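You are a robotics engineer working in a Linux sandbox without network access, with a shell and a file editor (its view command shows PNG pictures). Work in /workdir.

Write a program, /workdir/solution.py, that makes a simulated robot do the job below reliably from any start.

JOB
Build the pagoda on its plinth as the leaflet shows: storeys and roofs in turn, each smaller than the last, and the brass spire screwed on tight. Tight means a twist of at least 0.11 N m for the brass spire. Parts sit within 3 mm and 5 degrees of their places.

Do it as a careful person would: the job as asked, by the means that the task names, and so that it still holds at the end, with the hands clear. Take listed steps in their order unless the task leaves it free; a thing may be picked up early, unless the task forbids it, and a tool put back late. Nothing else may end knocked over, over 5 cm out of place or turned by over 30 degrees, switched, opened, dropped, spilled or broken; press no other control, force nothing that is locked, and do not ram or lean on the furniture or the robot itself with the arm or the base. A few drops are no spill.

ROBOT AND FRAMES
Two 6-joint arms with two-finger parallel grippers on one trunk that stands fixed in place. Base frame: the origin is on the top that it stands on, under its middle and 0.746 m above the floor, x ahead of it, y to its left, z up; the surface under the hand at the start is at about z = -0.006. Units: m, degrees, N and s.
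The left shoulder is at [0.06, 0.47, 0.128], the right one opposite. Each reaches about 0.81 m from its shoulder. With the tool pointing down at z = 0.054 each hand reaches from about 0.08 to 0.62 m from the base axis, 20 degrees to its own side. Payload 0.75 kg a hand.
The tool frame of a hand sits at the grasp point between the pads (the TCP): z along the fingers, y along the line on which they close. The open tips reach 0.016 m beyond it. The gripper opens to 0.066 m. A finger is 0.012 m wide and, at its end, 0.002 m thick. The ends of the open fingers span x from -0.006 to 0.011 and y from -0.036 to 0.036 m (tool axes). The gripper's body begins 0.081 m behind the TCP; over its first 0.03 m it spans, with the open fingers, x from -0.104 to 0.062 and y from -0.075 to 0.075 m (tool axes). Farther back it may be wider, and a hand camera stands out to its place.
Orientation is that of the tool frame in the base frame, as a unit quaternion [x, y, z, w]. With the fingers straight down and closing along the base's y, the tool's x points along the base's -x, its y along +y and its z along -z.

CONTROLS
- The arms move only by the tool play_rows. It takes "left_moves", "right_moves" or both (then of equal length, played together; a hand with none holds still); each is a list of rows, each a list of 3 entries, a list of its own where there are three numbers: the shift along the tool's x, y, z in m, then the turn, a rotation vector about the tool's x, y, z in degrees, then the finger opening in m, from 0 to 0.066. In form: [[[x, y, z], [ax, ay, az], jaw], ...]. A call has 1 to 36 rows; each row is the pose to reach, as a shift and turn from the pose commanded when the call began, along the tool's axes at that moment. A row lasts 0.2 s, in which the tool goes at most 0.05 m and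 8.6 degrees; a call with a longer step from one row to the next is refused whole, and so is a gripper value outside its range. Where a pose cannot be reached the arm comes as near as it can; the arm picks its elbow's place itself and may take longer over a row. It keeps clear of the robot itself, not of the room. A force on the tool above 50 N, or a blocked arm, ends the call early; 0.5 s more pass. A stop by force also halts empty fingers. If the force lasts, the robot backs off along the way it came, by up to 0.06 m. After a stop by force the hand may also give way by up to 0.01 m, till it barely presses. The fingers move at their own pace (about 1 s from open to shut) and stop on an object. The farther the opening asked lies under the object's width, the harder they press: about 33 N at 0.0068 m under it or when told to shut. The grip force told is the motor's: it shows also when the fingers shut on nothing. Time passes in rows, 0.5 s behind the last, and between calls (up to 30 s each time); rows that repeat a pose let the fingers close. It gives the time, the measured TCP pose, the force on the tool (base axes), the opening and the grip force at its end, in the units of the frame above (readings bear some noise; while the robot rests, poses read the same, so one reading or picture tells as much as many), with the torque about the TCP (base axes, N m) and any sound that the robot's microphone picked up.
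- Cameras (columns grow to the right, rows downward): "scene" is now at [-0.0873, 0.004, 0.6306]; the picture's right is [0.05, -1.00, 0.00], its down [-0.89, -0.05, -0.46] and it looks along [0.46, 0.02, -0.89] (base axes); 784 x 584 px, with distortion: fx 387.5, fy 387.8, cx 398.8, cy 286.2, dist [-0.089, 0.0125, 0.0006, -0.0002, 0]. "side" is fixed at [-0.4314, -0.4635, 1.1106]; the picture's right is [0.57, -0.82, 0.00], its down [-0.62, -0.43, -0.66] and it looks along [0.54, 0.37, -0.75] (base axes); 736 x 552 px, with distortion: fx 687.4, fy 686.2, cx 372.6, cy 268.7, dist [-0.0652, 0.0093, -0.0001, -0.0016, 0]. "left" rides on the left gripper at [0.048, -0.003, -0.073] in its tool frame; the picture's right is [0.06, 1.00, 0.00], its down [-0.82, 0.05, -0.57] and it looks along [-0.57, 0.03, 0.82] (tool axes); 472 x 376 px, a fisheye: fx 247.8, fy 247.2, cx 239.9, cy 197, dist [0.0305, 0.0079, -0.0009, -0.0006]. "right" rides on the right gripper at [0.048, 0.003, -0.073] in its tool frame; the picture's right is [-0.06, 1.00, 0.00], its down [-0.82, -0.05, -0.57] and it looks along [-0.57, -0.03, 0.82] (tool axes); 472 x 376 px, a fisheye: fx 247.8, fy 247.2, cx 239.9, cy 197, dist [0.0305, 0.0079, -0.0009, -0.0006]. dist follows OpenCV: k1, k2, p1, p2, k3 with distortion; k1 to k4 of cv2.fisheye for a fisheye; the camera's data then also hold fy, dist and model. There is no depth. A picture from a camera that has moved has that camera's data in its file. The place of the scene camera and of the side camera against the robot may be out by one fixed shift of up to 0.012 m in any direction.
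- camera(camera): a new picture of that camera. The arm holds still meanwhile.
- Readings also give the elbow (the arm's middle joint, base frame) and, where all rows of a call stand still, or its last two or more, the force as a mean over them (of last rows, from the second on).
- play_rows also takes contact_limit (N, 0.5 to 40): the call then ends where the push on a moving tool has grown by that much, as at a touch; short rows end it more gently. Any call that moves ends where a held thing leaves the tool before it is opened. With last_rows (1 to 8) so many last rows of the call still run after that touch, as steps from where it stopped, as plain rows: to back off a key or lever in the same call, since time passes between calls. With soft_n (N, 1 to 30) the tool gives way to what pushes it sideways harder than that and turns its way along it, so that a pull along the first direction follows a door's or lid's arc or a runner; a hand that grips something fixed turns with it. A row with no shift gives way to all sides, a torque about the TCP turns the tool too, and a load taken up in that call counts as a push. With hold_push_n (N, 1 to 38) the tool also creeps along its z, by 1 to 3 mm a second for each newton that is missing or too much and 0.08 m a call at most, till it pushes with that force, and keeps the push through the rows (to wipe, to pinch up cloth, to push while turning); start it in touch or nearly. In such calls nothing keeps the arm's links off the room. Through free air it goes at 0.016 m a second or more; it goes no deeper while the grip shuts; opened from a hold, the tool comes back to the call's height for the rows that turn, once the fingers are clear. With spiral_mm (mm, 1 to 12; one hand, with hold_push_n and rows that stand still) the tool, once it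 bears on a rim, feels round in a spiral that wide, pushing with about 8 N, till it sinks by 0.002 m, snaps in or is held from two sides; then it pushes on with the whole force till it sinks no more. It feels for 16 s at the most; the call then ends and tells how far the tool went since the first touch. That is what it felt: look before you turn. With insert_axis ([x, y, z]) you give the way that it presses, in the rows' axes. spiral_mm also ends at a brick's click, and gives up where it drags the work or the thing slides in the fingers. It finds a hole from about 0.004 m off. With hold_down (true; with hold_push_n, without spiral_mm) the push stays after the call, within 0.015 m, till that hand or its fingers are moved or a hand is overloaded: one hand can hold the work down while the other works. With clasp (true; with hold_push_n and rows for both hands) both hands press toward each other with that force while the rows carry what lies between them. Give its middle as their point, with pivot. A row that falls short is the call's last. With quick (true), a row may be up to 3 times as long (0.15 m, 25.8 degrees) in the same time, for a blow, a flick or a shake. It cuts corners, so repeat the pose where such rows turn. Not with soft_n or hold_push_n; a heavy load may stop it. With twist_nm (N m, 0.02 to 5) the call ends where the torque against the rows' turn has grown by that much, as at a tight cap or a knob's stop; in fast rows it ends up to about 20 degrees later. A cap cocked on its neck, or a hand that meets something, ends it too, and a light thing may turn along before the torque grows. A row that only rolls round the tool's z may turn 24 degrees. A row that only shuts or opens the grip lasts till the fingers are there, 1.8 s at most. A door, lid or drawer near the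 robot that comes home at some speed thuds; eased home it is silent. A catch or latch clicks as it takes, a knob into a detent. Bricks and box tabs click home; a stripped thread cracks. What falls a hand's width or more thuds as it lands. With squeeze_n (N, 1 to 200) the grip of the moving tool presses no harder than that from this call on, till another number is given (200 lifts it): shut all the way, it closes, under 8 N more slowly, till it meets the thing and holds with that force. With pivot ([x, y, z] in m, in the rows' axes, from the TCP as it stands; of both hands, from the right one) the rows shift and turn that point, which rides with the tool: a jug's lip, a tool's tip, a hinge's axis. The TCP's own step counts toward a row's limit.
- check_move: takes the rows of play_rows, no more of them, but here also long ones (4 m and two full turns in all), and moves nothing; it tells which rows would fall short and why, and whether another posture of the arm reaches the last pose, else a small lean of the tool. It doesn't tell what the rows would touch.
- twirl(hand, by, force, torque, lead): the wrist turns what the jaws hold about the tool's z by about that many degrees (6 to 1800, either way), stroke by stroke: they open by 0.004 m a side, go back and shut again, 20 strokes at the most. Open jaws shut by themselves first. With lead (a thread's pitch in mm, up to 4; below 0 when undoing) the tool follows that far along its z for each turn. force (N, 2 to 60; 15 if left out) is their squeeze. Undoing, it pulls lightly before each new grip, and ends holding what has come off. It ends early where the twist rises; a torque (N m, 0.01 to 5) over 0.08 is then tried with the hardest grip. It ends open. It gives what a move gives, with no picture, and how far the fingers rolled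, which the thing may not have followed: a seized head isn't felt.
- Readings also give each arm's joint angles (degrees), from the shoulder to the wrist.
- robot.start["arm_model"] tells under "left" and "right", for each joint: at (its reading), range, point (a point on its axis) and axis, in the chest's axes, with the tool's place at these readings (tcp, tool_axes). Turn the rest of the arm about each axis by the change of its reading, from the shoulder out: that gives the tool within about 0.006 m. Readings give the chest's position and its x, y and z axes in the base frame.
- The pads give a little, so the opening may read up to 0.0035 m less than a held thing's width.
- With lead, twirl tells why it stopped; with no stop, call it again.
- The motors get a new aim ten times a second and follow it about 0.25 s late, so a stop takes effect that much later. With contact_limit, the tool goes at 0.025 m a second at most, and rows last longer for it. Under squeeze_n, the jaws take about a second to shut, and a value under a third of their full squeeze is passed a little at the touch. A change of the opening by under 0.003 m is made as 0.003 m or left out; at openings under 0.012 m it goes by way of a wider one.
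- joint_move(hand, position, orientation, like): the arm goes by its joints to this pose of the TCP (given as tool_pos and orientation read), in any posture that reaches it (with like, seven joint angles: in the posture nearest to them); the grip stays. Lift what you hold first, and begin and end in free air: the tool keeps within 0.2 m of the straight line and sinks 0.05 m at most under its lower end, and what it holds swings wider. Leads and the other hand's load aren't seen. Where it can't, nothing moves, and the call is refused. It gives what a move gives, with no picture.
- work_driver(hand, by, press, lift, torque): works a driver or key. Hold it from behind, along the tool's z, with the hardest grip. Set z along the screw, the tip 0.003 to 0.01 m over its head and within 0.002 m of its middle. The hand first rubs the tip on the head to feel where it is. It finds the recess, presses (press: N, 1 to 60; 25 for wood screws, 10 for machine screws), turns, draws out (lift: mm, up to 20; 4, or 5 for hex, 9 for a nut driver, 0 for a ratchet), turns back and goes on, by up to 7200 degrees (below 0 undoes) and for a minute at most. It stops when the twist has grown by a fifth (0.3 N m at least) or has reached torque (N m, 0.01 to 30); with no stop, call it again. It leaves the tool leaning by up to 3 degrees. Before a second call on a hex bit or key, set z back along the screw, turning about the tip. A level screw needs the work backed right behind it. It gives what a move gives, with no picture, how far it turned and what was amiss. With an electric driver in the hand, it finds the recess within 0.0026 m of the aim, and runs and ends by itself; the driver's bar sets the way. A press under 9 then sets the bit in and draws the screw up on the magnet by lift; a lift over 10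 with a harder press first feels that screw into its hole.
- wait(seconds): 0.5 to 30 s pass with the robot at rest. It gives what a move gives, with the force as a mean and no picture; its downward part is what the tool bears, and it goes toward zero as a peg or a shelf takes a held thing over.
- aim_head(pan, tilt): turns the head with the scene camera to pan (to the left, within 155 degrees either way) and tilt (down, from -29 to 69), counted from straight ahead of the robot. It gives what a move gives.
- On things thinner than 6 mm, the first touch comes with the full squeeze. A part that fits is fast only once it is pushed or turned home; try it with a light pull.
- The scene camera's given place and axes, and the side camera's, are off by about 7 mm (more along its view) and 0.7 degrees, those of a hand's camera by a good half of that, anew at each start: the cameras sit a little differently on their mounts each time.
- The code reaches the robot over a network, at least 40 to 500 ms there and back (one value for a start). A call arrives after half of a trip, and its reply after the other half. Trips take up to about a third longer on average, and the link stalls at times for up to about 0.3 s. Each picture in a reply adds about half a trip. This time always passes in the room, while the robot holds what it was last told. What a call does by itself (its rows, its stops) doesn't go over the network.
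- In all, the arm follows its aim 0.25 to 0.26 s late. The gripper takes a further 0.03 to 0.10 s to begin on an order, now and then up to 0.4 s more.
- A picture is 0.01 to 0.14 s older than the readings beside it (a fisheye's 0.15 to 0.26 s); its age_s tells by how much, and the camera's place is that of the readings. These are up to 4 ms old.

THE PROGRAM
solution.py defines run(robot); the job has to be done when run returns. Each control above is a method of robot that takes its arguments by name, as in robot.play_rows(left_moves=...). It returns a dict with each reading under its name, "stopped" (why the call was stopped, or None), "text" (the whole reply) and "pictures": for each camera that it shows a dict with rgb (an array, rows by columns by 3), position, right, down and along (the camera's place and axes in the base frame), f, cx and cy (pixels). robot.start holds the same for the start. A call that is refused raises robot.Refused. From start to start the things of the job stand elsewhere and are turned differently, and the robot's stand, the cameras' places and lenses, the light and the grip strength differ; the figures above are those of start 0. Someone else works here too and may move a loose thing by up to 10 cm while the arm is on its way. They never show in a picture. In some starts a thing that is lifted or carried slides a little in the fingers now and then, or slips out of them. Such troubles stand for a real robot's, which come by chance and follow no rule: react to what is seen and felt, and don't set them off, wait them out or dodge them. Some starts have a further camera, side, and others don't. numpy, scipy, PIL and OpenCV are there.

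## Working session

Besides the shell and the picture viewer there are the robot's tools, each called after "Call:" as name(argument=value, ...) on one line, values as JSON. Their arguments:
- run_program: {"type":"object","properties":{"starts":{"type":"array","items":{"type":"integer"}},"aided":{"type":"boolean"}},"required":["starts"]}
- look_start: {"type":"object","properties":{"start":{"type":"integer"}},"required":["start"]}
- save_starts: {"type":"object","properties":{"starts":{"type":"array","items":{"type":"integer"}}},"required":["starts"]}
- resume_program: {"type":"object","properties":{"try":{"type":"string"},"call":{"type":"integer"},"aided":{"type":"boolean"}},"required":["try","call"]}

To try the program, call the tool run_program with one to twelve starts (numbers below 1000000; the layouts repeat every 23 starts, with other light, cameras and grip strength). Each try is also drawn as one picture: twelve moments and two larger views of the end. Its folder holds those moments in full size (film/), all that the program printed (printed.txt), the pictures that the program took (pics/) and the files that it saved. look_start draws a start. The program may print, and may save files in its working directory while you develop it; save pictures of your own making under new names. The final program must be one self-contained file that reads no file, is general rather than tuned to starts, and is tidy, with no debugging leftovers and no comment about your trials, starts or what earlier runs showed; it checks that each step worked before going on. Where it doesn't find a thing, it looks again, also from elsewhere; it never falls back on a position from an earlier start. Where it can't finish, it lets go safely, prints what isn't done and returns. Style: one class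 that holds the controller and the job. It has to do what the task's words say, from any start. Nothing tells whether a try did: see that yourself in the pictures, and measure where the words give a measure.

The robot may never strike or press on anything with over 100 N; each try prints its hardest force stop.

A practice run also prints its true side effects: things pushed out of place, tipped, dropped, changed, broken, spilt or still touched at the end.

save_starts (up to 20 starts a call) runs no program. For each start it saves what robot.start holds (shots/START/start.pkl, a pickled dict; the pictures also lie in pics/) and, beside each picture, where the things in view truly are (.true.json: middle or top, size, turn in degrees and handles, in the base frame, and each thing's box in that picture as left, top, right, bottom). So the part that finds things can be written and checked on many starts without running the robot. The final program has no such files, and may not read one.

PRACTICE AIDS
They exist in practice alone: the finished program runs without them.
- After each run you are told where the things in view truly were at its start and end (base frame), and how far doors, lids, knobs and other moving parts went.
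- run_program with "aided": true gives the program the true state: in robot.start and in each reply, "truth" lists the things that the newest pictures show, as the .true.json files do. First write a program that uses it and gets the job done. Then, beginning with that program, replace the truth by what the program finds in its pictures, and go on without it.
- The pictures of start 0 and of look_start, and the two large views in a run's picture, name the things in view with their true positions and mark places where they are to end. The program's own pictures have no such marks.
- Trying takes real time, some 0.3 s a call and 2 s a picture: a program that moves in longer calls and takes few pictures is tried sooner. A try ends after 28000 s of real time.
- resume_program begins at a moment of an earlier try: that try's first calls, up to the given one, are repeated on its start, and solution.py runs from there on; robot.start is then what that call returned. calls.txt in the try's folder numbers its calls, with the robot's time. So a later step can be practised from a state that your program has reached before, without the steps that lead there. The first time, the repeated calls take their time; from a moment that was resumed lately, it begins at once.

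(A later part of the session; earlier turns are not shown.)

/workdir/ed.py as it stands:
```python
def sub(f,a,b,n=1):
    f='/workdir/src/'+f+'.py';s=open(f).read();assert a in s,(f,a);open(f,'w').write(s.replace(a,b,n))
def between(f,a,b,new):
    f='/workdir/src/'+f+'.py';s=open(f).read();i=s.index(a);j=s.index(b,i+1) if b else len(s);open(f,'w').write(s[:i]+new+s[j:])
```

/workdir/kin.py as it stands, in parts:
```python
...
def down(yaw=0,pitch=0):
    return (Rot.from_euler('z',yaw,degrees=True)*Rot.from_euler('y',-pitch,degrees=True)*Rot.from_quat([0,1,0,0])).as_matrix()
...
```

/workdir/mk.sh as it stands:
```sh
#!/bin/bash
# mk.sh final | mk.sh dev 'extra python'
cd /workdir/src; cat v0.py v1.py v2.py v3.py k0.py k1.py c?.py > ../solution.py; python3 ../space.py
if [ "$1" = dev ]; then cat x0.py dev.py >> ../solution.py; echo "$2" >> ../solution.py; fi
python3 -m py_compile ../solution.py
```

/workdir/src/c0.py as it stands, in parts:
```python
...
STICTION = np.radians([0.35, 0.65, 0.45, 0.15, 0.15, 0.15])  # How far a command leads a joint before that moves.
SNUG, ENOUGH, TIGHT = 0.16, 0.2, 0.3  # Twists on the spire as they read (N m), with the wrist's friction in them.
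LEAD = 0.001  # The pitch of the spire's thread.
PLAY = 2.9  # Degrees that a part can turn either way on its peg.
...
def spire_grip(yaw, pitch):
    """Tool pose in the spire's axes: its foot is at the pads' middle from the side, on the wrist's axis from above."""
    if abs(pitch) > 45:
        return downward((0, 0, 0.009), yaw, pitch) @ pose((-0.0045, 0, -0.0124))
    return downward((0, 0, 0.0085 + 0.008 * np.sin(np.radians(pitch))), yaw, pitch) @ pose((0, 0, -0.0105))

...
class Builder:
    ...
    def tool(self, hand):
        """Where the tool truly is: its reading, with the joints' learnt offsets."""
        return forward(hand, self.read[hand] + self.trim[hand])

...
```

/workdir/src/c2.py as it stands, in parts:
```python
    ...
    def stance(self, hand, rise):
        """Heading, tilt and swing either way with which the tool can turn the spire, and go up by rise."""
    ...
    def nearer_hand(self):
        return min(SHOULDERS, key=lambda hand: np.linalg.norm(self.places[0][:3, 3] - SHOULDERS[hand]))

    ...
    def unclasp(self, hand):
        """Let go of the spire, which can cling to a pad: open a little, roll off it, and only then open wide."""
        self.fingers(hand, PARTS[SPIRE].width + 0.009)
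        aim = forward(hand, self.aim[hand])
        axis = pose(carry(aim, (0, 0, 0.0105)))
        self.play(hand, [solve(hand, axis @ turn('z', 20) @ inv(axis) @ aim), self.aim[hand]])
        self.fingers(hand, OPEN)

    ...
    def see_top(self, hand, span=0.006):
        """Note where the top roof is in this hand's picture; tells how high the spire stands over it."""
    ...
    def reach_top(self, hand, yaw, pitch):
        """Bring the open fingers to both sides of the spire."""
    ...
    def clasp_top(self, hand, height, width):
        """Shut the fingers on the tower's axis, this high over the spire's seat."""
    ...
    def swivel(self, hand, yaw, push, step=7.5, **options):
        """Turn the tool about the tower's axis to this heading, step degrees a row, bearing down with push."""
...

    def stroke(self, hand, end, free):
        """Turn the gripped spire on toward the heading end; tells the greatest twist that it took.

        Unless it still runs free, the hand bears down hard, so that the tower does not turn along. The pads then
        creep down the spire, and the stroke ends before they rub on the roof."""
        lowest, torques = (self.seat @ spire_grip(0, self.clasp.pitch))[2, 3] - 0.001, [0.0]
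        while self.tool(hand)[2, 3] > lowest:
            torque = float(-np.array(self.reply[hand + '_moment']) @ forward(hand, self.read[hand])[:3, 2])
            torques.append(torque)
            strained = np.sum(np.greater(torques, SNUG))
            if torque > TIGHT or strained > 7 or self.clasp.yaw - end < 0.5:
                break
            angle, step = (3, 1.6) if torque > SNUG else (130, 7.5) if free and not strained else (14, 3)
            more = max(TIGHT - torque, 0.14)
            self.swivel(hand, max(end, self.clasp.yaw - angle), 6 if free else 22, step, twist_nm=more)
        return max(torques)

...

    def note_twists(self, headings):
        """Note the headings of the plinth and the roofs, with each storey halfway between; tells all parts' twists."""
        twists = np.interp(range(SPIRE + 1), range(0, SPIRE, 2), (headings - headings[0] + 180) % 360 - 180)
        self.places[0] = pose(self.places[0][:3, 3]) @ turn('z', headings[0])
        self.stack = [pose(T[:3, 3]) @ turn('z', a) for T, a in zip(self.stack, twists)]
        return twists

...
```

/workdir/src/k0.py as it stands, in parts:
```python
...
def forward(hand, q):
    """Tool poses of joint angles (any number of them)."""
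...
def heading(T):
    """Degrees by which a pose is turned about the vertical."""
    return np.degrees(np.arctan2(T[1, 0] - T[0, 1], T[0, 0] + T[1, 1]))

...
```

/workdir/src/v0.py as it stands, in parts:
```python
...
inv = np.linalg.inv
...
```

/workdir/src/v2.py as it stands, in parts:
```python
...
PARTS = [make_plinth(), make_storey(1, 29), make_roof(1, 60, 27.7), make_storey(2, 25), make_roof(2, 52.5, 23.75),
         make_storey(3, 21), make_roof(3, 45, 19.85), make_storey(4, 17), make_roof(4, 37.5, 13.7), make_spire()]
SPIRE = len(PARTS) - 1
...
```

```bash
cd /workdir && cp -r src src_054 && cat > /tmp/e.py <<'EOF'
import sys;sys.path.insert(0,'/workdir')
from ed import *
sub('c0','SNUG, ENOUGH, TIGHT = 0.16, 0.2, 0.3 ','SNUG, ENOUGH, TIGHT = 0.16, 0.2, 0.27 ')
between('c2','    def stroke(','    def note_twists(','''    def sunk(self, hand):
        """Whether the pads have crept so far down the spire that they may soon rub on the roof."""
        return self.tool(hand)[2, 3] < (self.seat @ spire_grip(0, self.clasp.pitch))[2, 3] - 0.001

    def stroke(self, hand, end, push, stride):
        """Turn the gripped spire toward the heading end, stride degrees a call; tells the greatest twist it took."""
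        torques = [0.0]
        while not self.sunk(hand):
            torque = float(-np.array(self.reply[hand + '_moment']) @ forward(hand, self.read[hand])[:3, 2])
            torques.append(torque)
            strained = np.sum(np.greater(torques, SNUG))
            if torque > TIGHT or strained > 7 or self.clasp.yaw - end < 0.5:
                break
            angle, step = (3, 1.6) if torque > SNUG else (14, 3) if strained else (stride, min(stride / 4.5, 7.5))
            self.swivel(hand, max(end, self.clasp.yaw - angle), push, step, twist_nm=max(TIGHT - torque, 0.14))
        return max(torques)

    def screw(self):
        """Screw the spire down stroke by stroke, until it is tight or takes the whole tower along.

        Near the end the hand bears down hard, so that the tower does not turn along. A firm stroke is repeated
        unless its twist was ample and the spire is plainly down."""
        hand = self.nearer_hand()
        yaw, pitch, swing = self.stance(hand, 0.012)
        self.reach_top(hand, yaw, pitch)
        start, firm, push = self.seat, [], 16
        for _ in range(int(10 * 180 / swing) + 8):
            self.swivel(hand, yaw + (min(swing, 40) if firm else swing), -3, 18, quick=True)
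            height, self.torque = np.clip(self.see_top(hand), 0, 0.007), max(firm, default=0.0)
            twisted = heading(inv(self.places[0]) @ self.seat)
            play = np.clip(twisted / 8, -PLAY, PLAY)
            self.note_twists(heading(self.places[0]) + twisted - play * np.arange(8, -1, -2))
            if len(firm) + (self.torque > TIGHT) + (height < 0.0005) > 2 or heading(inv(start) @ self.seat) < -36:
                self.screwed = height < (0.002 if len(firm) > 1 else 0.001)
                break
            free = height > 0.0007 + LEAD * swing / 180
            self.clasp_top(hand, height + (0 if free else 0.0035), PARTS[SPIRE].width)
            torque = self.stroke(hand, yaw - swing, *((6, 130) if free else (push, 14)))
            if torque > ENOUGH:
                firm.append(torque)
            elif not self.sunk(hand):
                firm = []
            if self.sunk(hand):
                push = max(0.75 * push, 6)
            self.swivel(hand, self.clasp.yaw, 0)
            self.unclasp(hand)
        if not self.screwed:
            raise RuntimeError('the spire does not screw down')

''')
EOF
python3 /tmp/e.py && grep -n "SPIRE\b" src/v*.py | head -20; grep -n -i "spire" src/v1.py src/v0.py src/v2.py src/v3.py | head -30; ./mk.sh dev 'VERBOSE=False'; awk 'length>120' src/c?.py
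```

```text
src/v2.py:42:SPIRE = len(PARTS) - 1
src/v3.py:98:                fits = {SPIRE: find_spire(view, spot[:3, 3], 0.018)}
src/v3.py:101:                    found.setdefault(SPIRE, missed(inv(view.pose) @ spot @ LYING, None))
src/v3.py:113:    return max((search(view, alone(SPIRE), guesses, lattice(span, 0.002), doubt, keep=4, blur=2, rank=evidence)
src/v0.py:1:"""Builds the pagoda on its plinth and screws the spire on.
src/v2.py:28:def make_spire():
src/v2.py:35:    return SimpleNamespace(name='spire', stuff=BRASS, shape=shape, half=0.0115, rise=0.055, width=0.023,
src/v2.py:41:         make_storey(3, 21), make_roof(3, 45, 19.85), make_storey(4, 17), make_roof(4, 37.5, 13.7), make_spire()]
src/v2.py:42:SPIRE = len(PARTS) - 1
src/v3.py:98:                fits = {SPIRE: find_spire(view, spot[:3, 3], 0.018)}
src/v3.py:99:            else:  # From afar the spire is too small to fit, so its colour has to do.
src/v3.py:101:                    found.setdefault(SPIRE, missed(inv(view.pose) @ spot @ LYING, None))
src/v3.py:109:def find_spire(view, place, span):
src/v3.py:110:    """The best fit of the spire, standing or lying any way, within span of a place on the table."""
src/v3.py:113:    return max((search(view, alone(SPIRE), guesses, lattice(span, 0.002), doubt, keep=4, blur=2, rank=evidence)
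```

```bash
cd /workdir && cat src/c1.py
```

```text
    # Picking up and putting down

    def merit(self, hand, grips, k, without=(), jaw=None):
        """How easily the arm takes each of these grips on a part and leaves upward: below 0 it cannot, 1 is ample."""
        grips = np.asarray(grips)
        ease = np.min([slack(hand, lifted(grips, rise), self.trim[hand]) for rise in (-0.005, 0.05)], 0) / 12
        ease = np.minimum(ease, 1.5 - 2.6 * np.abs(grips[..., 2, 1]))
        able = ease > 0
        if able.any():
            room = self.room(hand, grips[able], [k, *without], jaw or opening(k), NOTHING, True)
            berth = self.berth(hand, grips[able], without)
            ease[able] = np.minimum(ease[able], np.minimum(0.15 + room / 0.03, berth / 0.05))
        return np.minimum(ease, 1 + 0.02 * ease)

    def grasps(self, k, T, pitches, without=(), jaw=None):
        """For each hand and pitch, the best grip on the part at T; those that went wrong before count less."""
        best = {}
        for hand in SHOULDERS:
            for pitch in pitches:
                holds = np.array([grip(k, yaw, pitch) for yaw in PARTS[k].yaws])
                tools = T @ holds
                q, slant = np.nan_to_num(solve(hand, tools)), np.arccos(np.clip(-tools[:, 2, 2], -1, 1))
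                taste = 1 - 0.03 * np.abs(q[:, 5] + q[:, 3]) - 0.17 * np.abs(slant - 0.26) - 0.06 * (pitch < 0)
                taste -= 2 * np.minimum(tools[:, 2, 1] ** 2, 0.2)
                for shunned in [tool for side, tool in self.shunned if side == hand]:
                    taste *= [0.4 if np.all(np.less(apart(shunned, tool), (0.03, 15))) else 1 for tool in tools]
                ease = self.merit(hand, tools, k, without, jaw)
                ease = np.where(ease > 0, ease * taste, ease)
                at = ease.argmax()
                best[hand, pitch] = SimpleNamespace(k=k, hand=hand, yaw=PARTS[k].yaws[at], pitch=pitch, hold=holds[at],
                                                    width=PARTS[k].width, jaw=jaw or opening(k), ease=ease[at])
        return best

    def fetch(self, k, takers):
        """Pick a part up with the best of the takers, which rate (hand, pitch), and tell that grip.

        If none of them serves, the part is only moved to a handier spot or face."""
        picks = self.grasps(k, self.places[k], PARTS[k].pitches)
        enough = min(0.3, 0.7 * max(takers.values()))
        if enough <= 0:
            raise RuntimeError(f'no hand can set the {PARTS[k].name}')
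        takers = {key: ease for key, ease in takers.items() if ease > enough}
        grasp = picks[max(takers, key=lambda key: min(picks[key].ease, takers[key]))]
        if grasp.ease < 0.3 and self.rehandle(picks, list(takers), 1.5 * max(grasp.ease, 0)):
            return None
        if grasp.ease <= 0:
            self.lose(k)
            raise RuntimeError(f'no hand can take the {PARTS[k].name}')
        self.pick(grasp)
        return grasp

    def rehandle(self, picks, takers, least):
        """Put a part upright where a taker can have it, or on a face that leads there; tells whether it could."""
        k = next(iter(picks.values())).k
        for enough in (max(least, 0.35), least):
            heirs = takers
            for face in PARTS[k].faces:
                able = [grasp for grasp in picks.values() if setting(grasp, face) is not None]
                able.sort(key=lambda grasp: 0.005 * abs(abs(grasp.pitch) - face) - min(grasp.ease, 0.7))
                for grasp in [grasp for grasp in able if grasp.ease > enough][:5]:
                    spot = self.best_spot(grasp, face, self.places[k][:3, 3], heirs)
                    if spot is not None:
                        self.pick(grasp)
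                        self.put_down(grasp.hand, spot)
                        return True
                heirs = [(grasp.hand, grasp.pitch) for grasp in able]
        return False

    def pick(self, grasp):
        """Take a loose part with this grip."""
        hand, k, part = grasp.hand, grasp.k, PARTS[grasp.k]
        self.shunned.append((hand, self.places[k] @ grasp.hold))
        near = False
        for _ in range(8):
            goal = self.places[k] @ grasp.hold
            over = way_out(k, self.places[k], goal)
            if self.merit(hand, [goal], k, jaw=grasp.jaw)[0] < min(0.25, grasp.ease - 0.2):
                raise RuntimeError(f'the {part.name} needs another grip')
            if not near:
                self.travel(hand, pose(over - 0.035 * DOWN) @ goal)
                near = self.locate(hand, k, True) < 0.03
                continue
            self.approach(hand, pose(over) @ goal, within=0.0012)
            if self.locate(hand, k, False) > 0.02:
                raise RuntimeError(f'the {part.name} has been moved')
            miss = (inv(pose(over) @ self.places[k] @ grasp.hold @ TIPS) @ self.tool(hand) @ TIPS)[:3, 3]
            if abs(miss[1]) < 0.0015 + 0.1 * (grasp.jaw - grasp.width) and np.linalg.norm(miss) < 0.004:
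                break
        else:
            raise RuntimeError(f'cannot settle over the {part.name}')
        if self.descend(hand, self.places[k] @ grasp.hold, unit(over), grasp.jaw) > 0.005 + 0.01 * abs(goal[2, 1]):
            self.shift(hand, 1.5 * over)
            raise RuntimeError(f'the fingers met the {part.name}')
        self.fingers(hand, 0)
        if not -0.006 < self.gap[hand] - grasp.width < 0.002:
            self.release(hand)
            raise RuntimeError(f'missed the {part.name}')
        self.shunned.pop()
        self.fallen.pop(k, None)
        self.held[hand], grasp.pose = grasp, inv(self.tool(hand)) @ self.places.pop(k)
        self.shift(hand, -0.03 * DOWN)
        self.check_hold(hand)

    def descend(self, hand, goal, up, jaw):
        """Narrow the fingers and take them down to goal, in short steps at the end; tells how far short they stay."""
        short, free = (self.tool(hand) - goal)[:3, 3] @ up, min(self.push(hand), 5)
        self.fingers(hand, jaw)
        for _ in range(5):
            if short < 0.0012 or self.push(hand) > free + 6:
                break
            self.shift(hand, -max(short - 0.006, min(short, 0.003)) * up)
            short = (self.tool(hand) - goal)[:3, 3] @ up
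        return short

    def holds(self, hand):
        return bool(self.held[hand]) and self.gap[hand] > self.held[hand].width - 0.007

    def check_hold(self, hand):
        """Make sure that the part is still between the fingers, and measure how it sits there."""
        load = self.held[hand]
        if not self.holds(hand):
            raise RuntimeError(f'the {PARTS[load.k].name} slipped out')
        view, group = self.look(hand), [(PARTS[load.k].shape, np.eye(4))]
        guesses = [self.tool(hand) @ TIPS @ turn('y', a) @ inv(TIPS) @ load.pose for a in range(-15, 16, 5)]
        shifts = lattice(0.008, 0.002, (-0.008, -0.004, 0, 0.004))
        found = search(view, group, guesses, shifts, spread(0.003, 0.003, 2, 2), keep=3)
        if found.score > 0.4:
            load.pose = self.mount[hand] @ found.pose
        return view

    def release(self, hand):
        load, self.held[hand] = self.held[hand], None
        if load:
            self.places[load.k] = settled(load.k, self.tool(hand) @ load.pose, 45)
        self.fingers(hand, min(OPEN, self.gap[hand] + 0.022))
        self.shift(hand, -0.035 * DOWN)
        self.jaw[hand] = OPEN

    def lower(self, hand, most, step=0.003, hardest=14):
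        """Go down in short steps until the load is borne and a nudge sinks it no farther; then ease the pressure."""
        level, free = self.tool(hand)[2, 3], max(self.push(hand), 0)
        for _ in np.arange(0, most, step):
            self.shift(hand, step * DOWN, onward=True)
            level -= step
            if self.push(hand) > free + hardest:
                break
            if self.tool(hand)[2, 3] > level + 0.003:
                aim, stuck = self.aim[hand], self.tool(hand)[2, 3]
                self.play(hand, [aim + bearing(hand, aim, 5), aim], rest=2)
                if self.tool(hand)[2, 3] > stuck - 0.0015:
                    break
        self.ease_off(hand, free + 6)

    def ease_off(self, hand, push):
        """Take the pressure back to about push, if it is clearly more."""
        if self.push(hand) > push + 4:
            self.play(hand, [self.aim[hand] - bearing(hand, self.aim[hand], self.push(hand) - push)])

    def put_down(self, hand, spot):
        load = self.held[hand]
        self.travel(hand, lifted(spot, 0.035) @ inv(load.pose))
        self.check_hold(hand)
        self.approach(hand, lifted(spot, 0.008) @ inv(load.pose), within=0.003)
        self.lower(hand, 0.024, hardest=9)
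        self.release(hand)

    def free_spots(self, radius, without):
        """Places on the bare table with this much room round them."""
        top = self.floor
        bare = top.seen & (top.grey < 0.5) & (np.abs(top.red) < 0.3) & (top.light > -0.3)
        bare = cv2.morphologyEx(bare.astype(np.uint8), cv2.MORPH_CLOSE, disc(0.005))
        wide = cv2.distanceTransform(bare, cv2.DIST_L2, 5) * CELL > radius
        places = top.places[::10, ::10][wide[::10, ::10]]
        return places[clearance(self.things(without), places + (0, 0, 0.01), np.full(len(places), radius)).min(-1) > 0]

    def best_spot(self, grasp, face, near, heirs=()):
        """A pose on the free table in which to let a part go onto this face, handy also for an heir (hand, pitch)."""
        k, rest, best = grasp.k, setting(grasp, face), (0.4 if heirs else 0.1, None)
        turns = np.array([turn('z', a) for a in range(0, 360, 30)])
        later = {}
        for hand, pitch in heirs:
            later.setdefault(hand, []).extend(settled(k, rest, 45) @ grip(k, yaw, pitch) for yaw in PARTS[k].yaws)
        places = self.free_spots(1.42 * max(PARTS[k].half, 0.028) + 0.02, [k])
        for place in sorted(places, key=lambda place: np.linalg.norm(place - near)):
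            ways = pose(place) @ turns
            ease = self.merit(grasp.hand, ways @ rest @ grasp.hold, k)
            if later and ease.max() > best[0]:
                afterwards = [self.merit(hand, ways[:, None] @ later[hand], k).max(1) for hand in later]
                ease = np.minimum(ease, np.max(afterwards, 0))
            if ease.max() > best[0]:
                best = (ease.max(), ways[ease.argmax()] @ rest)
            if best[0] > 0.8:
                break
        return best[1]

    # Stacking

    def watch_pose(self, hand, target, obstacle):
        """A pose from which this hand's camera sees target from the side, clear of the obstacle's balls."""
        tools, taste = [], []
        for yaw, slope in product(range(0, 360, 12), (15, 22, 32, 42)):
            sight = downward((0, 0, 0), yaw, 90 - slope)[:3, 2]
            behind = target + np.outer(np.linspace(0.1, 0.7, 13), sight)
            dark = clearance(FIXED, behind[behind[:, 2] > -0.03], np.zeros(1)).min(initial=1)
            for lean, distance in product((14, 22, 30), (0.21, 0.24, 0.28, 0.32)):
                T = downward(target - distance * sight, yaw, 90 - slope - lean)
                tools.append(T @ pose(-self.mount[hand][:3, 3]))
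                taste.append(-0.02 * abs(slope - 32) - 5 * distance - 0.01 * lean + 3 * min(dark, 0.1))
        tools = np.array(tools)
        ease = np.minimum(slack(hand, tools) / 6, 1)
        able = ease > 0
        ease[able] = np.minimum(ease[able], self.room(hand, tools[able], other=obstacle) / 0.035)
        if ease.max() < 0.2:
            raise RuntimeError('no pose to watch from')
        return tools[np.argmax(np.where(ease > 0.2, ease + taste, -9))]

    def tower(self):
        """The built parts under the spire as a group in the axes of the seat on top of them."""
        back = inv(self.level(min(len(self.stack), SPIRE))) @ self.places[0]
        return [(shape, back @ T) for shape, T in self.built()[:SPIRE]]

    def find_seat(self, eye, view, others=()):
        """Search this hand's picture for the tower, and note where the next seat is."""
        guess, vague = self.level(len(self.stack)), spread(0.004, 0.004, 0.6, 1.5)
        found = self.sight(eye, view, self.tower(), guess, 0.035, vague, others, learn=True)
        if found.score < 0.35:
            raise RuntimeError('the tower is not as expected')
        self.seat = view.pose @ found.pose

    def see_seat(self, view, others, doubt=spread(0.0015, 0.0001, 0.03, 0.6)):
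        """The pose of the next seat in a hand's picture; before a resting camera it can only have slid."""
        tower, guess = self.tower(), inv(view.pose) @ self.seat
        others = [(shape, guess @ T) for shape, T in tower[:-4]] + others
        found = fit(view, tower[-4:], guess, doubt, others, reaches=(5, 3, 2, 2))
        if found.score < 0.35:
            slid = search(view, tower[-4:], [self.seat], lattice(0.009, 0.0015), doubt, others)
            found = max(found, slid, key=evidence)
        if found.score < 0.22:
            raise RuntimeError('the tower is not as expected')
        self.seat = view.pose @ found.pose
        return found.pose

    def see_part(self, view, group, guess, span):
        """The pose of a part over the tower in the watching hand's picture, also if it has slid in the fingers."""
        others = [(shape, inv(view.pose) @ self.seat @ T) for shape, T in self.tower()]
        for reach in sorted({span, 0.03}):
            shifts = lattice(reach, 0.003, (-0.008, 0, 0.008)) @ facing(guess[:3, 3] - view.pose[:3, 3]).T
            found = search(view, group, [guess], shifts, spread(0.005, 0.005, 2, 2), others)
            if found.score > 0.35:
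                return found.pose
        raise RuntimeError('cannot see the part over the tower')

    def handful(self, hand):
        """The held part and the fingers as a group in the part's axes."""
        load = self.held[hand]
        return [(PARTS[load.k].shape, np.eye(4)), (finger_solids(self.gap[hand]), inv(load.pose))]

    def offset(self, hand, span=0.006, trust=1):
        """The held part's pose in the axes of its seat, as the other hand's camera sees the two.

        With a trust under 1, this picture is averaged with the earlier ones."""
        load, view, group = self.held[hand], self.look(OTHER[hand]), self.handful(hand)
        guess = inv(view.pose) @ load.bias @ self.tool(hand) @ load.pose
        seen = guess @ twist(trust * untwist(inv(guess) @ self.see_part(view, group, view.pose @ guess, span)))
        load.bias = view.pose @ seen @ inv(self.tool(hand) @ load.pose)
        return inv(self.see_seat(view, [(shape, seen @ T) for shape, T in group])) @ seen

    def nudge(self, hand, step, within):
        """Move the held part by a step in its own axes."""
        held = self.held[hand].pose
        self.approach(hand, self.tool(hand) @ held @ step @ inv(held), held[:3, 3], within)

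    def align(self, hand, spin):
        """Bring the held part just over its peg; tells how high it then is over its seat."""
        load, hover = self.held[hand], pose((0, 0, 0.015)) @ spin
        for attempt in range(9):
            offset = self.offset(hand, 0.006 if attempt else 0.03, 1 / max(attempt - 1, 1))
            miss = untwist(offset @ inv(spin))
            near = np.linalg.norm(miss[:2]) < 0.0007 + 0.0002 * attempt and 0.0115 < miss[2] < 0.019
            square = np.degrees(abs(miss[5])) < 1 + 0.15 * attempt and np.degrees(np.linalg.norm(miss[3:5])) < 2.5
            if attempt and near and square:
                return miss[2]
            share = 0.7 if apart(offset, hover)[0] < 0.005 else 1
            self.nudge(hand, twist(share * untwist(inv(offset) @ hover)), 0.0009)
        raise RuntimeError(f'cannot line the {PARTS[load.k].name} up')

    def place(self, hand, quarter):
        """Set the held part on the tower while the other hand watches, and see that it sits."""
        load, eye, spin = self.held[hand], OTHER[hand], turn('z', quarter)
        k, load.bias = load.k, np.eye(4)
        seat = self.level(k)
        tools = np.array([lifted(seat @ spin, z) @ inv(load.pose) for z in (0.05, 0)])
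        self.shunned.append((hand, tools[1]))
        self.travel(hand, tools[0])
        centres, radii = self.balls(hand, tools)
        self.travel(eye, self.watch_pose(eye, seat[:3, 3], (np.vstack(centres), np.tile(radii, 2))))
        view = self.look(eye)
        carried = inv(view.pose) @ self.tool(hand) @ load.pose
        self.find_seat(eye, view, [(shape, carried @ T) for shape, T in self.handful(hand)])
        toward = unit((inv(self.seat) @ view.pose)[:3, 3] * (1, 1, 0))
        for aside in (0, 0.002, 0.004, -0.002, -0.004):
            self.check_hold(hand)
            self.lower(hand, self.align(hand, pose(aside * toward) @ spin) + 0.008)
            height = self.offset(hand)[2, 3]
            if height < 0.005:
                break
            if not aside and height < 0.01:  # On top of the peg, a part that seems lower is nearer than it seems.
                toward = -toward
            self.shift(hand, -0.018 * DOWN)
        else:
            raise RuntimeError(f'the {PARTS[k].name} does not go onto its peg')
        self.release(hand)
        view = self.look(eye)
        seen = self.see_part(view, alone(k), self.seat, 0.009)
        distance, angle = apart(self.see_seat(view, [(PARTS[k].shape, seen)]), seen)
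        if distance > 0.006 or angle > 6:
            raise RuntimeError(f'the {PARTS[k].name} does not sit')
        del self.places[k], self.shunned[-1]
        self.stack.append(self.next_seat())

    def add(self, k):
        """Take one storey or roof to the tower, or a step nearer to it."""
        self.survey([0, k])
        self.home = self.places[0]
        seats = self.grasps(k, self.level(k), FROM_ABOVE, range(k))
        grasp = self.fetch(k, {key: seat.ease for key, seat in seats.items()})
        if grasp:
            self.place(grasp.hand, seats[grasp.hand, grasp.pitch].yaw - grasp.yaw)
```

Call:
run_program(starts=[264,267,276,277,278,279,280,281,282,283], aided=true)

```text
start 264: the program ran to its end; ended at 979 s after 565 calls; force stops 0; side effects: none; picture: runs/055_start264/film.png
truly, at the start (base frame, m): pagoda plinth middle [0.169, 0.128, 0.015], turned -60.0 degrees; largest pagoda storey middle [0.123, -0.148, 0.015], turned -171.0 degrees; largest pagoda roof middle [0.278, 0.355, 0.014], turned 143.0 degrees; second largest pagoda storey middle [-0.037, 0.206, 0.015], turned 36.0 degrees; second largest pagoda roof middle [0.352, 0.05, 0.014], turned -75.0 degrees; second smallest pagoda storey middle [0.263, -0.166, 0.015], turned 88.0 degrees; second smallest pagoda roof middle [0.368, 0.208, 0.014], turned -167.0 degrees; smallest pagoda storey middle [0.022, 0.327, 0.015], turned -100.0 degrees; smallest pagoda roof middle [0.327, -0.39, 0.013], turned 123.0 degrees; brass spire middle [0.513, -0.303, 0.003], turned -115.0 degrees; pagoda leaflet middle [0.583, 0.126, 0.127], turned -80.0 degrees
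truly, at the end (base frame, m): pagoda plinth middle [0.169, 0.128, 0.015], turned -60.0 degrees; largest pagoda storey middle [0.169, 0.128, 0.046], turned -149.0 degrees; largest pagoda roof middle [0.169, 0.128, 0.075], turned 120.0 degrees; second largest pagoda storey middle [0.169, 0.129, 0.104], turned 121.0 degrees; second largest pagoda roof middle [0.168, 0.129, 0.133], turned -58.0 degrees; second smallest pagoda roof middle [0.169, 0.129, 0.191], turned -149.0 degrees; smallest pagoda storey middle [0.168, 0.129, 0.22], turned -148.0 degrees; smallest pagoda roof middle [0.169, 0.129, 0.248], turned 121.0 degrees; brass spire middle [0.169, 0.129, 0.285], turned -116.0 degrees; pen pot middle [0.493, 0.775, 0.044], turned -77.0 degrees
565 The pagoda is built; the twist on the spire read 0.33 N m.

start 267: the program ran to its end; ended at 1277 s after 649 calls; force stops 0; side effects: none; picture: runs/055_start267/film.png
truly, at the start (base frame, m): pagoda plinth middle [0.252, -0.008, 0.02], turned 94.0 degrees; largest pagoda storey middle [0.148, -0.252, 0.02], turned -54.0 degrees; largest pagoda roof middle [0.41, 0.347, 0.019], turned 83.0 degrees; second largest pagoda storey middle [0.173, 0.346, 0.02], turned 84.0 degrees; second largest pagoda roof middle [0.485, -0.06, 0.019], turned -154.0 degrees; second smallest pagoda storey middle [0.272, -0.22, 0.02], turned 117.0 degrees; second smallest pagoda roof middle [0.481, 0.181, 0.019], turned 173.0 degrees; smallest pagoda storey middle [0.329, 0.22, 0.02], turned -25.0 degrees; smallest pagoda roof middle [0.493, -0.416, 0.018], turned 103.0 degrees; brass spire middle [0.357, -0.264, 0.008], turned 119.0 degrees
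truly, at the end (base frame, m): pagoda plinth middle [0.277, -0.057, 0.02], turned 87.0 degrees; largest pagoda storey middle [0.277, -0.057, 0.051], turned -3.0 degrees; largest pagoda roof middle [0.277, -0.058, 0.08], turned -3.0 degrees; second largest pagoda storey middle [0.277, -0.058, 0.109], turned -93.0 degrees; second largest pagoda roof middle [0.277, -0.058, 0.138], turned -94.0 degrees; second smallest pagoda storey middle [0.277, -0.057, 0.167], turned 86.0 degrees; second smallest pagoda roof middle [0.277, -0.057, 0.195], turned 86.0 degrees; smallest pagoda storey middle [0.277, -0.057, 0.224], turned 176.0 degrees; smallest pagoda roof middle [0.277, -0.058, 0.253], turned 176.0 degrees; brass spire middle [0.277, -0.058, 0.29], turned -148.0 degrees
31 Trouble: the tower is not as expected
110 Trouble: the left arm stopped short: stopped in row 8 (left hand): the held thing left the tool; the commanded
649 The pagoda is built; the twist on the spire read 0.28 N m.

start 276: the program ran to its end; ended at 1182 s after 575 calls; force stops 0; side effects: none; picture: runs/055_start276/film.png
truly, at the start (base frame, m): pagoda plinth middle [0.163, -0.02, 0.014], turned 166.0 degrees; largest pagoda storey middle [0.059, -0.274, 0.014], turned 168.0 degrees; largest pagoda roof middle [0.477, 0.429, 0.013], turned 164.0 degrees; second largest pagoda storey middle [0.312, 0.31, 0.014], turned 17.0 degrees; second largest pagoda roof middle [0.349, -0.035, 0.013], turned 53.0 degrees; second smallest pagoda storey middle [0.214, -0.262, 0.014], turned 155.0 degrees; second smallest pagoda roof middle [0.227, 0.208, 0.013], turned 72.0 degrees; smallest pagoda storey middle [0.543, 0.29, 0.014], turned 79.0 degrees; smallest pagoda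 roof middle [0.371, -0.3, 0.012], turned 157.0 degrees; brass spire middle [0.446, -0.126, 0.002], turned -88.0 degrees; pagoda leaflet middle [0.631, -0.016, 0.126], turned -106.0 degrees
truly, at the end (base frame, m): pagoda plinth middle [0.163, -0.021, 0.014], turned 156.0 degrees; largest pagoda storey middle [0.163, -0.021, 0.045], turned 159.0 degrees; largest pagoda roof middle [0.163, -0.021, 0.074], turned 69.0 degrees; second largest pagoda storey middle [0.163, -0.021, 0.103], turned -23.0 degrees; second largest pagoda roof middle [0.163, -0.021, 0.132], turned -24.0 degrees; second smallest pagoda storey middle [0.163, -0.021, 0.161], turned 156.0 degrees; second smallest pagoda roof middle [0.163, -0.021, 0.19], turned -24.0 degrees; smallest pagoda storey middle [0.162, -0.021, 0.219], turned -24.0 degrees; smallest pagoda roof middle [0.162, -0.021, 0.247], turned 156.0 degrees; brass spire middle [0.162, -0.021, 0.284], turned 177.0 degrees; notebook middle [0.521, -0.6, 0.0], turned -107.0 degrees
575 The pagoda is built; the twist on the spire read 0.27 N m.

start 277: the program ran to its end; ended at 1314 s after 692 calls; force stops 0; side effects: none; picture: runs/055_start277/film.png
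truly, at the start (base frame, m): pagoda plinth middle [0.228, -0.285, 0.02], turned -70.0 degrees; largest pagoda storey middle [0.445, -0.05, 0.02], turned -166.0 degrees; largest pagoda roof middle [0.207, 0.282, 0.019], turned 10.0 degrees; second largest pagoda storey middle [0.243, 0.123, 0.02], turned -128.0 degrees; second largest pagoda roof middle [0.37, -0.253, 0.019], turned -72.0 degrees; second smallest pagoda storey middle [0.426, -0.355, 0.02], turned -97.0 degrees; second smallest pagoda roof middle [0.293, -0.01, 0.019], turned -155.0 degrees; smallest pagoda storey middle [0.252, -0.164, 0.02], turned 149.0 degrees; smallest pagoda roof middle [0.628, -0.426, 0.018], turned 7.0 degrees; brass spire middle [0.191, -0.067, 0.008], turned -89.0 degrees; pen pot middle [0.545, 0.598, 0.049], turned -75.0 degrees
truly, at the end (base frame, m): pagoda plinth middle [0.231, -0.283, 0.02], turned -72.0 degrees; largest pagoda storey middle [0.231, -0.283, 0.051], turned -71.0 degrees; largest pagoda roof middle [0.231, -0.283, 0.08], turned 17.0 degrees; second largest pagoda storey middle [0.23, -0.283, 0.109], turned -163.0 degrees; second largest pagoda roof middle [0.23, -0.284, 0.138], turned 18.0 degrees; second smallest pagoda storey middle [0.231, -0.284, 0.167], turned -162.0 degrees; second smallest pagoda roof middle [0.231, -0.284, 0.196], turned -162.0 degrees; smallest pagoda storey middle [0.231, -0.284, 0.225], turned 108.0 degrees; smallest pagoda roof middle [0.231, -0.284, 0.253], turned 18.0 degrees; brass spire middle [0.231, -0.284, 0.29], turned 122.0 degrees; pen pot middle [0.545, 0.598, 0.049], turned -75.0 degrees
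29 Trouble: the right arm stopped short: stopped in row 6 (right hand): the held thing left the tool; the command
194 Trouble: the right arm stopped short: stopped in row 5 (right hand): the held thing left the tool; the command
350 Trouble: the storey 4 does not sit
446 Trouble: the left arm stopped short: stopped in row 5 (left hand): the held thing left the tool; the commanded
465 Trouble: the right arm stopped short: stopped in row 5 (right hand): the held thing left the tool; the command
487 Trouble: the left arm stopped short: stopped in row 4 (left hand): the held thing left the tool; the commanded
692 The pagoda is built; the twist on the spire read 0.33 N m.

start 278: the program ran to its end; ended at 1217 s after 590 calls; force stops 0; side effects: none; picture: runs/055_start278/film.png
truly, at the start (base frame, m): pagoda plinth middle [0.208, -0.058, 0.017], turned -93.0 degrees; largest pagoda storey middle [0.427, -0.508, 0.017], turned -175.0 degrees; largest pagoda roof middle [0.441, 0.303, 0.016], turned 61.0 degrees; second largest pagoda storey middle [0.192, 0.35, 0.017], turned -17.0 degrees; second largest pagoda roof middle [0.423, -0.011, 0.016], turned 31.0 degrees; second smallest pagoda storey middle [0.254, -0.272, 0.017], turned 16.0 degrees; second smallest pagoda roof middle [0.133, 0.087, 0.016], turned 179.0 degrees; smallest pagoda storey middle [0.337, 0.122, 0.017], turned -149.0 degrees; smallest pagoda roof middle [0.136, -0.332, 0.015], turned 166.0 degrees; brass spire middle [0.408, -0.181, 0.005], turned -31.0 degrees; pagoda leaflet middle [0.629, -0.132, 0.13], turned -90.0 degrees
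truly, at the end (base frame, m): pagoda plinth middle [0.208, -0.059, 0.017], turned -99.0 degrees; largest pagoda storey middle [0.209, -0.059, 0.048], turned -99.0 degrees; largest pagoda roof middle [0.209, -0.06, 0.077], turned -9.0 degrees; second largest pagoda storey middle [0.209, -0.06, 0.106], turned 170.0 degrees; second largest pagoda roof middle [0.21, -0.06, 0.135], turned -11.0 degrees; second smallest pagoda storey middle [0.21, -0.059, 0.164], turned 79.0 degrees; second smallest pagoda roof middle [0.21, -0.059, 0.193], turned -99.0 degrees; smallest pagoda storey middle [0.21, -0.059, 0.222], turned -100.0 degrees; smallest pagoda roof middle [0.21, -0.059, 0.25], turned -100.0 degrees; brass spire middle [0.21, -0.059, 0.288], turned -128.0 degrees; notebook middle [0.57, -0.69, 0.003], turned -101.0 degrees
590 The pagoda is built; the twist on the spire read 0.29 N m.

start 279: the program ran to its end; ended at 1161 s after 581 calls; force stops 0; side effects: none; picture: runs/055_start279/film.png
truly, at the start (base frame, m): pagoda plinth middle [0.149, -0.11, 0.013], turned -4.0 degrees; largest pagoda storey middle [0.311, -0.081, 0.012], turned -53.0 degrees; largest pagoda roof middle [0.398, 0.306, 0.011], turned 49.0 degrees; second largest pagoda storey middle [-0.029, 0.12, 0.012], turned -178.0 degrees; second largest pagoda roof middle [0.329, -0.222, 0.011], turned 63.0 degrees; second smallest pagoda storey middle [0.012, -0.282, 0.012], turned -2.0 degrees; second smallest pagoda roof middle [0.302, 0.073, 0.011], turned -108.0 degrees; smallest pagoda storey middle [0.082, 0.111, 0.012], turned -119.0 degrees; smallest pagoda roof middle [0.329, -0.369, 0.011], turned -6.0 degrees; brass spire middle [0.093, -0.252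, 0.0], turned 162.0 degrees; pagoda leaflet middle [0.531, -0.072, 0.125], turned -87.0 degrees
truly, at the end (base frame, m): pagoda plinth middle [0.151, -0.11, 0.013], turned -12.0 degrees; largest pagoda storey middle [0.151, -0.111, 0.043], turned -101.0 degrees; largest pagoda roof middle [0.15, -0.111, 0.072], turned -103.0 degrees; second largest pagoda storey middle [0.151, -0.111, 0.101], turned 167.0 degrees; second largest pagoda roof middle [0.151, -0.111, 0.13], turned 79.0 degrees; second smallest pagoda storey middle [0.15, -0.112, 0.159], turned -11.0 degrees; second smallest pagoda roof middle [0.15, -0.112, 0.188], turned -101.0 degrees; smallest pagoda storey middle [0.15, -0.112, 0.217], turned -11.0 degrees; smallest pagoda roof middle [0.151, -0.111, 0.246], turned 79.0 degrees; brass spire middle [0.151, -0.111, 0.283], turned 177.0 degrees; pen pot middle [0.536, 0.625, 0.041], turned -86.0 degrees; notebook middle [0.553, -0.606, -0.001], turned -94.0 degrees
321 Trouble: the right arm stopped short: stopped in row 5 (right hand): the held thing left the tool; the command
581 The pagoda is built; the twist on the spire read 0.36 N m.

start 280: the program ran to its end; ended at 1040 s after 619 calls; force stops 0; side effects: none; picture: runs/055_start280/film.png
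truly, at the start (base frame, m): pagoda plinth middle [0.116, 0.177, 0.011], turned 134.0 degrees; largest pagoda storey middle [0.454, -0.169, 0.011], turned 14.0 degrees; largest pagoda roof middle [0.458, 0.548, 0.01], turned 94.0 degrees; second largest pagoda storey middle [0.247, 0.489, 0.011], turned 74.0 degrees; second largest pagoda roof middle [0.378, 0.065, 0.01], turned -98.0 degrees; second smallest pagoda storey middle [0.329, -0.243, 0.011], turned 0.0 degrees; second smallest pagoda roof middle [0.347, 0.312, 0.01], turned -42.0 degrees; smallest pagoda storey middle [0.498, 0.215, 0.011], turned 154.0 degrees; smallest pagoda roof middle [0.333, -0.113, 0.009], turned 8.0 degrees; brass spire middle [0.294, 0.175, -0.001], turned -130.0 degrees; pagoda leaflet middle [0.66, 0.201, 0.123], turned -84.0 degrees
truly, at the end (base frame, m): pagoda plinth middle [0.117, 0.172, 0.011], turned 133.0 degrees; largest pagoda storey middle [0.117, 0.172, 0.042], turned -46.0 degrees; largest pagoda roof middle [0.117, 0.172, 0.071], turned 42.0 degrees; second largest pagoda storey middle [0.117, 0.172, 0.1], turned 42.0 degrees; second largest pagoda roof middle [0.117, 0.172, 0.129], turned -138.0 degrees; second smallest pagoda storey middle [0.117, 0.172, 0.158], turned 42.0 degrees; second smallest pagoda roof middle [0.117, 0.172, 0.187], turned -47.0 degrees; smallest pagoda storey middle [0.117, 0.172, 0.216], turned 133.0 degrees; smallest pagoda roof middle [0.117, 0.172, 0.244], turned 43.0 degrees; brass spire middle [0.117, 0.172, 0.281], turned -17.0 degrees
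619 The pagoda is built; the twist on the spire read 0.28 N m.

start 281: the program ran to its end; ended at 1053 s after 604 calls; force stops 0; side effects: none; picture: runs/055_start281/film.png
truly, at the start (base frame, m): pagoda plinth middle [0.247, 0.043, 0.02], turned 56.0 degrees; largest pagoda storey middle [0.161, -0.183, 0.02], turned 101.0 degrees; largest pagoda roof middle [0.326, 0.318, 0.019], turned -71.0 degrees; second largest pagoda storey middle [0.363, 0.191, 0.02], turned 31.0 degrees; second largest pagoda roof middle [0.402, -0.173, 0.019], turned 42.0 degrees; second smallest pagoda storey middle [0.092, -0.256, 0.02], turned 144.0 degrees; second smallest pagoda roof middle [0.196, 0.208, 0.019], turned 161.0 degrees; smallest pagoda storey middle [0.11, 0.341, 0.02], turned -77.0 degrees; smallest pagoda roof middle [0.434, -0.332, 0.018], turned -144.0 degrees; brass spire middle [0.168, -0.352, 0.008], turned -74.0 degrees; pagoda leaflet middle [0.625, 0.024, 0.132], turned -80.0 degrees
truly, at the end (base frame, m): pagoda plinth middle [0.247, 0.043, 0.02], turned 54.0 degrees; largest pagoda storey middle [0.247, 0.043, 0.051], turned 53.0 degrees; largest pagoda roof middle [0.247, 0.044, 0.08], turned -127.0 degrees; second largest pagoda storey middle [0.248, 0.044, 0.109], turned -37.0 degrees; second largest pagoda roof middle [0.248, 0.043, 0.138], turned 53.0 degrees; second smallest pagoda storey middle [0.248, 0.043, 0.167], turned 55.0 degrees; second smallest pagoda roof middle [0.248, 0.043, 0.196], turned 143.0 degrees; smallest pagoda storey middle [0.247, 0.043, 0.225], turned 54.0 degrees; smallest pagoda roof middle [0.247, 0.043, 0.253], turned -36.0 degrees; brass spire middle [0.247, 0.043, 0.29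], turned -86.0 degrees; pen pot middle [0.503, 0.709, 0.049], turned -78.0 degrees
93 Trouble: the left arm stopped short: stopped in row 4 (left hand): the held thing left the tool; the commanded
370 Trouble: the spire needs another grip
604 The pagoda is built; the twist on the spire read 0.33 N m.

start 282: the program ran to its end; ended at 1415 s after 755 calls; force stops 0; side effects: none; picture: runs/055_start282/film.png
truly, at the start (base frame, m): pagoda plinth middle [0.337, 0.159, 0.014], turned -169.0 degrees; largest pagoda storey middle [0.272, -0.194, 0.014], turned -86.0 degrees; largest pagoda roof middle [0.308, 0.488, 0.013], turned -11.0 degrees; second largest pagoda storey middle [0.379, 0.317, 0.014], turned -159.0 degrees; second largest pagoda roof middle [0.341, -0.026, 0.013], turned 149.0 degrees; second smallest pagoda storey middle [0.434, -0.145, 0.014], turned -150.0 degrees; second smallest pagoda roof middle [0.137, 0.205, 0.013], turned 160.0 degrees; smallest pagoda storey middle [0.465, 0.406, 0.014], turned -164.0 degrees; smallest pagoda roof middle [0.169, -0.296, 0.012], turned 3.0 degrees; brass spire middle [0.379, -0.291, 0.002], turned -139.0 degrees; pagoda leaflet middle [0.623, 0.076, 0.126], turned -82.0 degrees
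truly, at the end (base frame, m): pagoda plinth middle [0.337, 0.159, 0.014], turned -169.0 degrees; largest pagoda storey middle [0.337, 0.159, 0.045], turned 9.0 degrees; largest pagoda roof middle [0.337, 0.158, 0.074], turned -83.0 degrees; second largest pagoda storey middle [0.337, 0.158, 0.103], turned -175.0 degrees; second largest pagoda roof middle [0.337, 0.158, 0.132], turned -177.0 degrees; second smallest pagoda storey middle [0.336, 0.158, 0.161], turned -178.0 degrees; second smallest pagoda roof middle [0.336, 0.158, 0.19], turned 92.0 degrees; smallest pagoda storey middle [0.336, 0.158, 0.219], turned 0.0 degrees; smallest pagoda roof middle [0.337, -0.163, 0.022], turned -10.0 degrees; brass spire middle [0.343, -0.127, 0.007], turned 53.0 degrees
507 Trouble: the top roof is not as expected
559 Trouble: the storey 4 is not where it was
569 Trouble: the storey 4 rests another way
659 Trouble: no hand can take the roof 4
667 Trouble: no hand can take the roof 4
675 Trouble: no hand can take the roof 4
683 Trouble: no hand can take the roof 4
691 Trouble: no hand can take the roof 4
699 Trouble: no hand can take the roof 4
707 Trouble: no hand can take the roof 4
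715 Trouble: no hand can take the roof 4
723 Trouble: no hand can take the roof 4
731 Trouble: no hand can take the roof 4
739 Trouble: no hand can take the roof 4
747 Trouble: no hand can take the roof 4
755 Trouble: no hand can take the roof 4
755 Not done: the roof 4 is not set, the spire is not set, the spire is not tight.

start 283: the program ran to its end; ended at 1180 s after 636 calls; force stops 0; side effects: none; picture: runs/055_start283/film.png
truly, at the start (base frame, m): pagoda plinth middle [0.336, 0.147, 0.02], turned -84.0 degrees; largest pagoda storey middle [0.289, -0.346, 0.02], turned -174.0 degrees; largest pagoda roof middle [0.293, 0.457, 0.019], turned -165.0 degrees; second largest pagoda storey middle [0.183, 0.288, 0.02], turned -118.0 degrees; second largest pagoda roof middle [0.279, -0.04, 0.019], turned 73.0 degrees; second smallest pagoda storey middle [0.132, -0.2, 0.02], turned -168.0 degrees; second smallest pagoda roof middle [0.123, -0.046, 0.019], turned -66.0 degrees; smallest pagoda storey middle [0.125, 0.055, 0.02], turned -20.0 degrees; smallest pagoda roof middle [0.424, -0.24, 0.018], turned -131.0 degrees; brass spire middle [0.038, -0.331, 0.008], turned -54.0 degrees; pagoda leaflet middle [0.552, 0.097, 0.132], turned -81.0 degrees
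truly, at the end (base frame, m): pagoda plinth middle [0.336, 0.147, 0.02], turned -84.0 degrees; largest pagoda storey middle [0.336, 0.147, 0.051], turned -174.0 degrees; largest pagoda roof middle [0.336, 0.148, 0.08], turned 96.0 degrees; second largest pagoda storey middle [0.336, 0.148, 0.109], turned -174.0 degrees; second largest pagoda roof middle [0.335, 0.148, 0.138], turned 97.0 degrees; second smallest pagoda storey middle [0.335, 0.148, 0.167], turned -174.0 degrees; second smallest pagoda roof middle [0.336, 0.148, 0.196], turned 7.0 degrees; smallest pagoda storey middle [0.336, 0.148, 0.225], turned 7.0 degrees; smallest pagoda roof middle [0.336, 0.148, 0.253], turned 97.0 degrees; brass spire middle [0.336, 0.148, 0.29], turned -72.0 degrees; notebook middle [0.594, -0.572, 0.006], turned -97.0 degrees; pen pot middle [0.624, 0.659, 0.049], turned -89.0 degrees
70 Trouble: the roof 1 has been moved
84 Trouble: the left arm stopped short: stopped in row 5 (left hand): the held thing left the tool; the commanded
419 Trouble: the right arm stopped short: stopped in row 4 (right hand): the held thing left the tool; the command
636 The pagoda is built; the twist on the spire read 0.27 N m.
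```

```bash
cd /workdir && awk '$1>=425 && $1<=570' runs/055_start282/log.txt | cut -c1-230
```

```text
425  spire 0.86 0.45 [-0.5  0.7 14.5] [ 0.4 -0.3] true [ 0.  2. 16.] yaw -123.0 tilt 2 roof -78.0 0 plinth -169.0 [2.2, -4.4, 2.1] [0.04, 0.0, 0.01]
428  spire 0.82 0.53 [ 0.5 -0.3 14.7] [0.9 0. ] true [ 1.  0. 14.] yaw -123.0 tilt 1 roof -78.0 0 plinth -169.0 [3.6, -4.6, 2.4] [0.02, 0.11, 0.02]
434  lower None [0.8, -0.5, 3.0]
435  spire 0.84 0.58 [ 0.3 -0.2  6.2] [0.2 0.3] true [0. 0. 6.] yaw -123.0 tilt 1 roof -79.0 1 plinth -169.0 [0.8, -0.5, 3.0] [-0.08, -0.14, -0.02]
435 caught True
438 stance ('left', 0.012) (np.float64(-48.40622362142073), 0, 150)
439  top 0.57 0.76 h 5.8 [339.9 159.9 256.9] 11.0 true [0. 0. 5.] yaw -123.0 tilt 0 roof -79.0 0 plinth -169.0 t 698.4
441  top 0.74 0.71 h 5.8 [340.1 159.  257.5] 11.1 true [0. 0. 5.] yaw -123.0 tilt 0 roof -79.0 0 plinth -169.0 t 701.8
453  top 0.70 0.71 h 4.7 [338.1 158.3 257.8] -2.0 true [0. 0. 4.] yaw -63.0 tilt 0 roof -92.0 0 plinth -169.0 t 729.8
466  top 0.74 0.71 h 3.6 [337.1 158.2 257.6] -5.0 true [0. 0. 4.] yaw -1.0 tilt 0 roof -95.0 0 plinth -169.0 t 759.8
479  top 0.73 0.69 h 3.1 [336.7 157.9 257.5] -7.4 true [0. 0. 3.] yaw 59.0 tilt 0 roof -97.0 0 plinth -169.0 t 789.6
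491  top 0.71 0.70 h 2.3 [337.4 158.5 257.3] -7.2 true [0. 0. 2.] yaw 121.0 tilt 0 roof -97.0 0 plinth -169.0 t 817.6
507 survey [0, 9] [337. 158.  -4.] [0.337, 0.159, 0.014] -169.0
507 Trouble: the top roof is not as expected
515 fallen 7 False 0.50 0.61 0.34 0.28
515 fallen 7 False 0.32 0.30
515 fallen 7 False 0.30 0.37
515 fallen 7 False 0.45 0.36
517 fallen 7 True 0.59
518 survey [0, 7, 9] [338. 160.  -4.] [0.337, 0.159, 0.014] -169.0
518 pick right 7 180 -96 0.08 [ 52.  43.  82. -75.  41. 101.] at [ 0.55 -0.07  0.03] [-0.48  0.06 -0.88] t 891.4
522  locate right 7 moved 4.4 0.81 0.82 trim [-0.8 -0.6 -0.   1.9  1.7  1.2]
525  locate right 7 moved 1.1 0.74 trim 
532 put right [ 0.45 -0.07  0.01]
541  lower None [0.9, 1.5, 9.8]
548 survey [0, 7, 9] [338. 159.  -4.] [0.337, 0.159, 0.014] -169.0
548 pick right 7 90 0 0.96 [ 44.  47.  56.   0.  78. -43.] at [ 0.45 -0.09 -0.  ] [0. 0. 1.] t 942.7
550  locate right 7 moved 39.2 0.39 0.45 trim [-0.8 -0.6 -0.   1.9  1.7  1.2]
552  locate right 7 moved 3.8 0.48 trim [-0.8 -0.7 -0.   1.9  1.7  1.1]
559 Trouble: the storey 4 is not where it was
565 survey [0, 7, 9] [339. 159.  -4.] [0.337, 0.159, 0.014] -169.0
565 pick right 7 90 0 0.91 [  44.   45.   59.    0.   76. -132.] at [ 0.45 -0.09 -0.  ] [0. 0. 1.] t 974.8
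569 Trouble: the storey 4 rests another way
```

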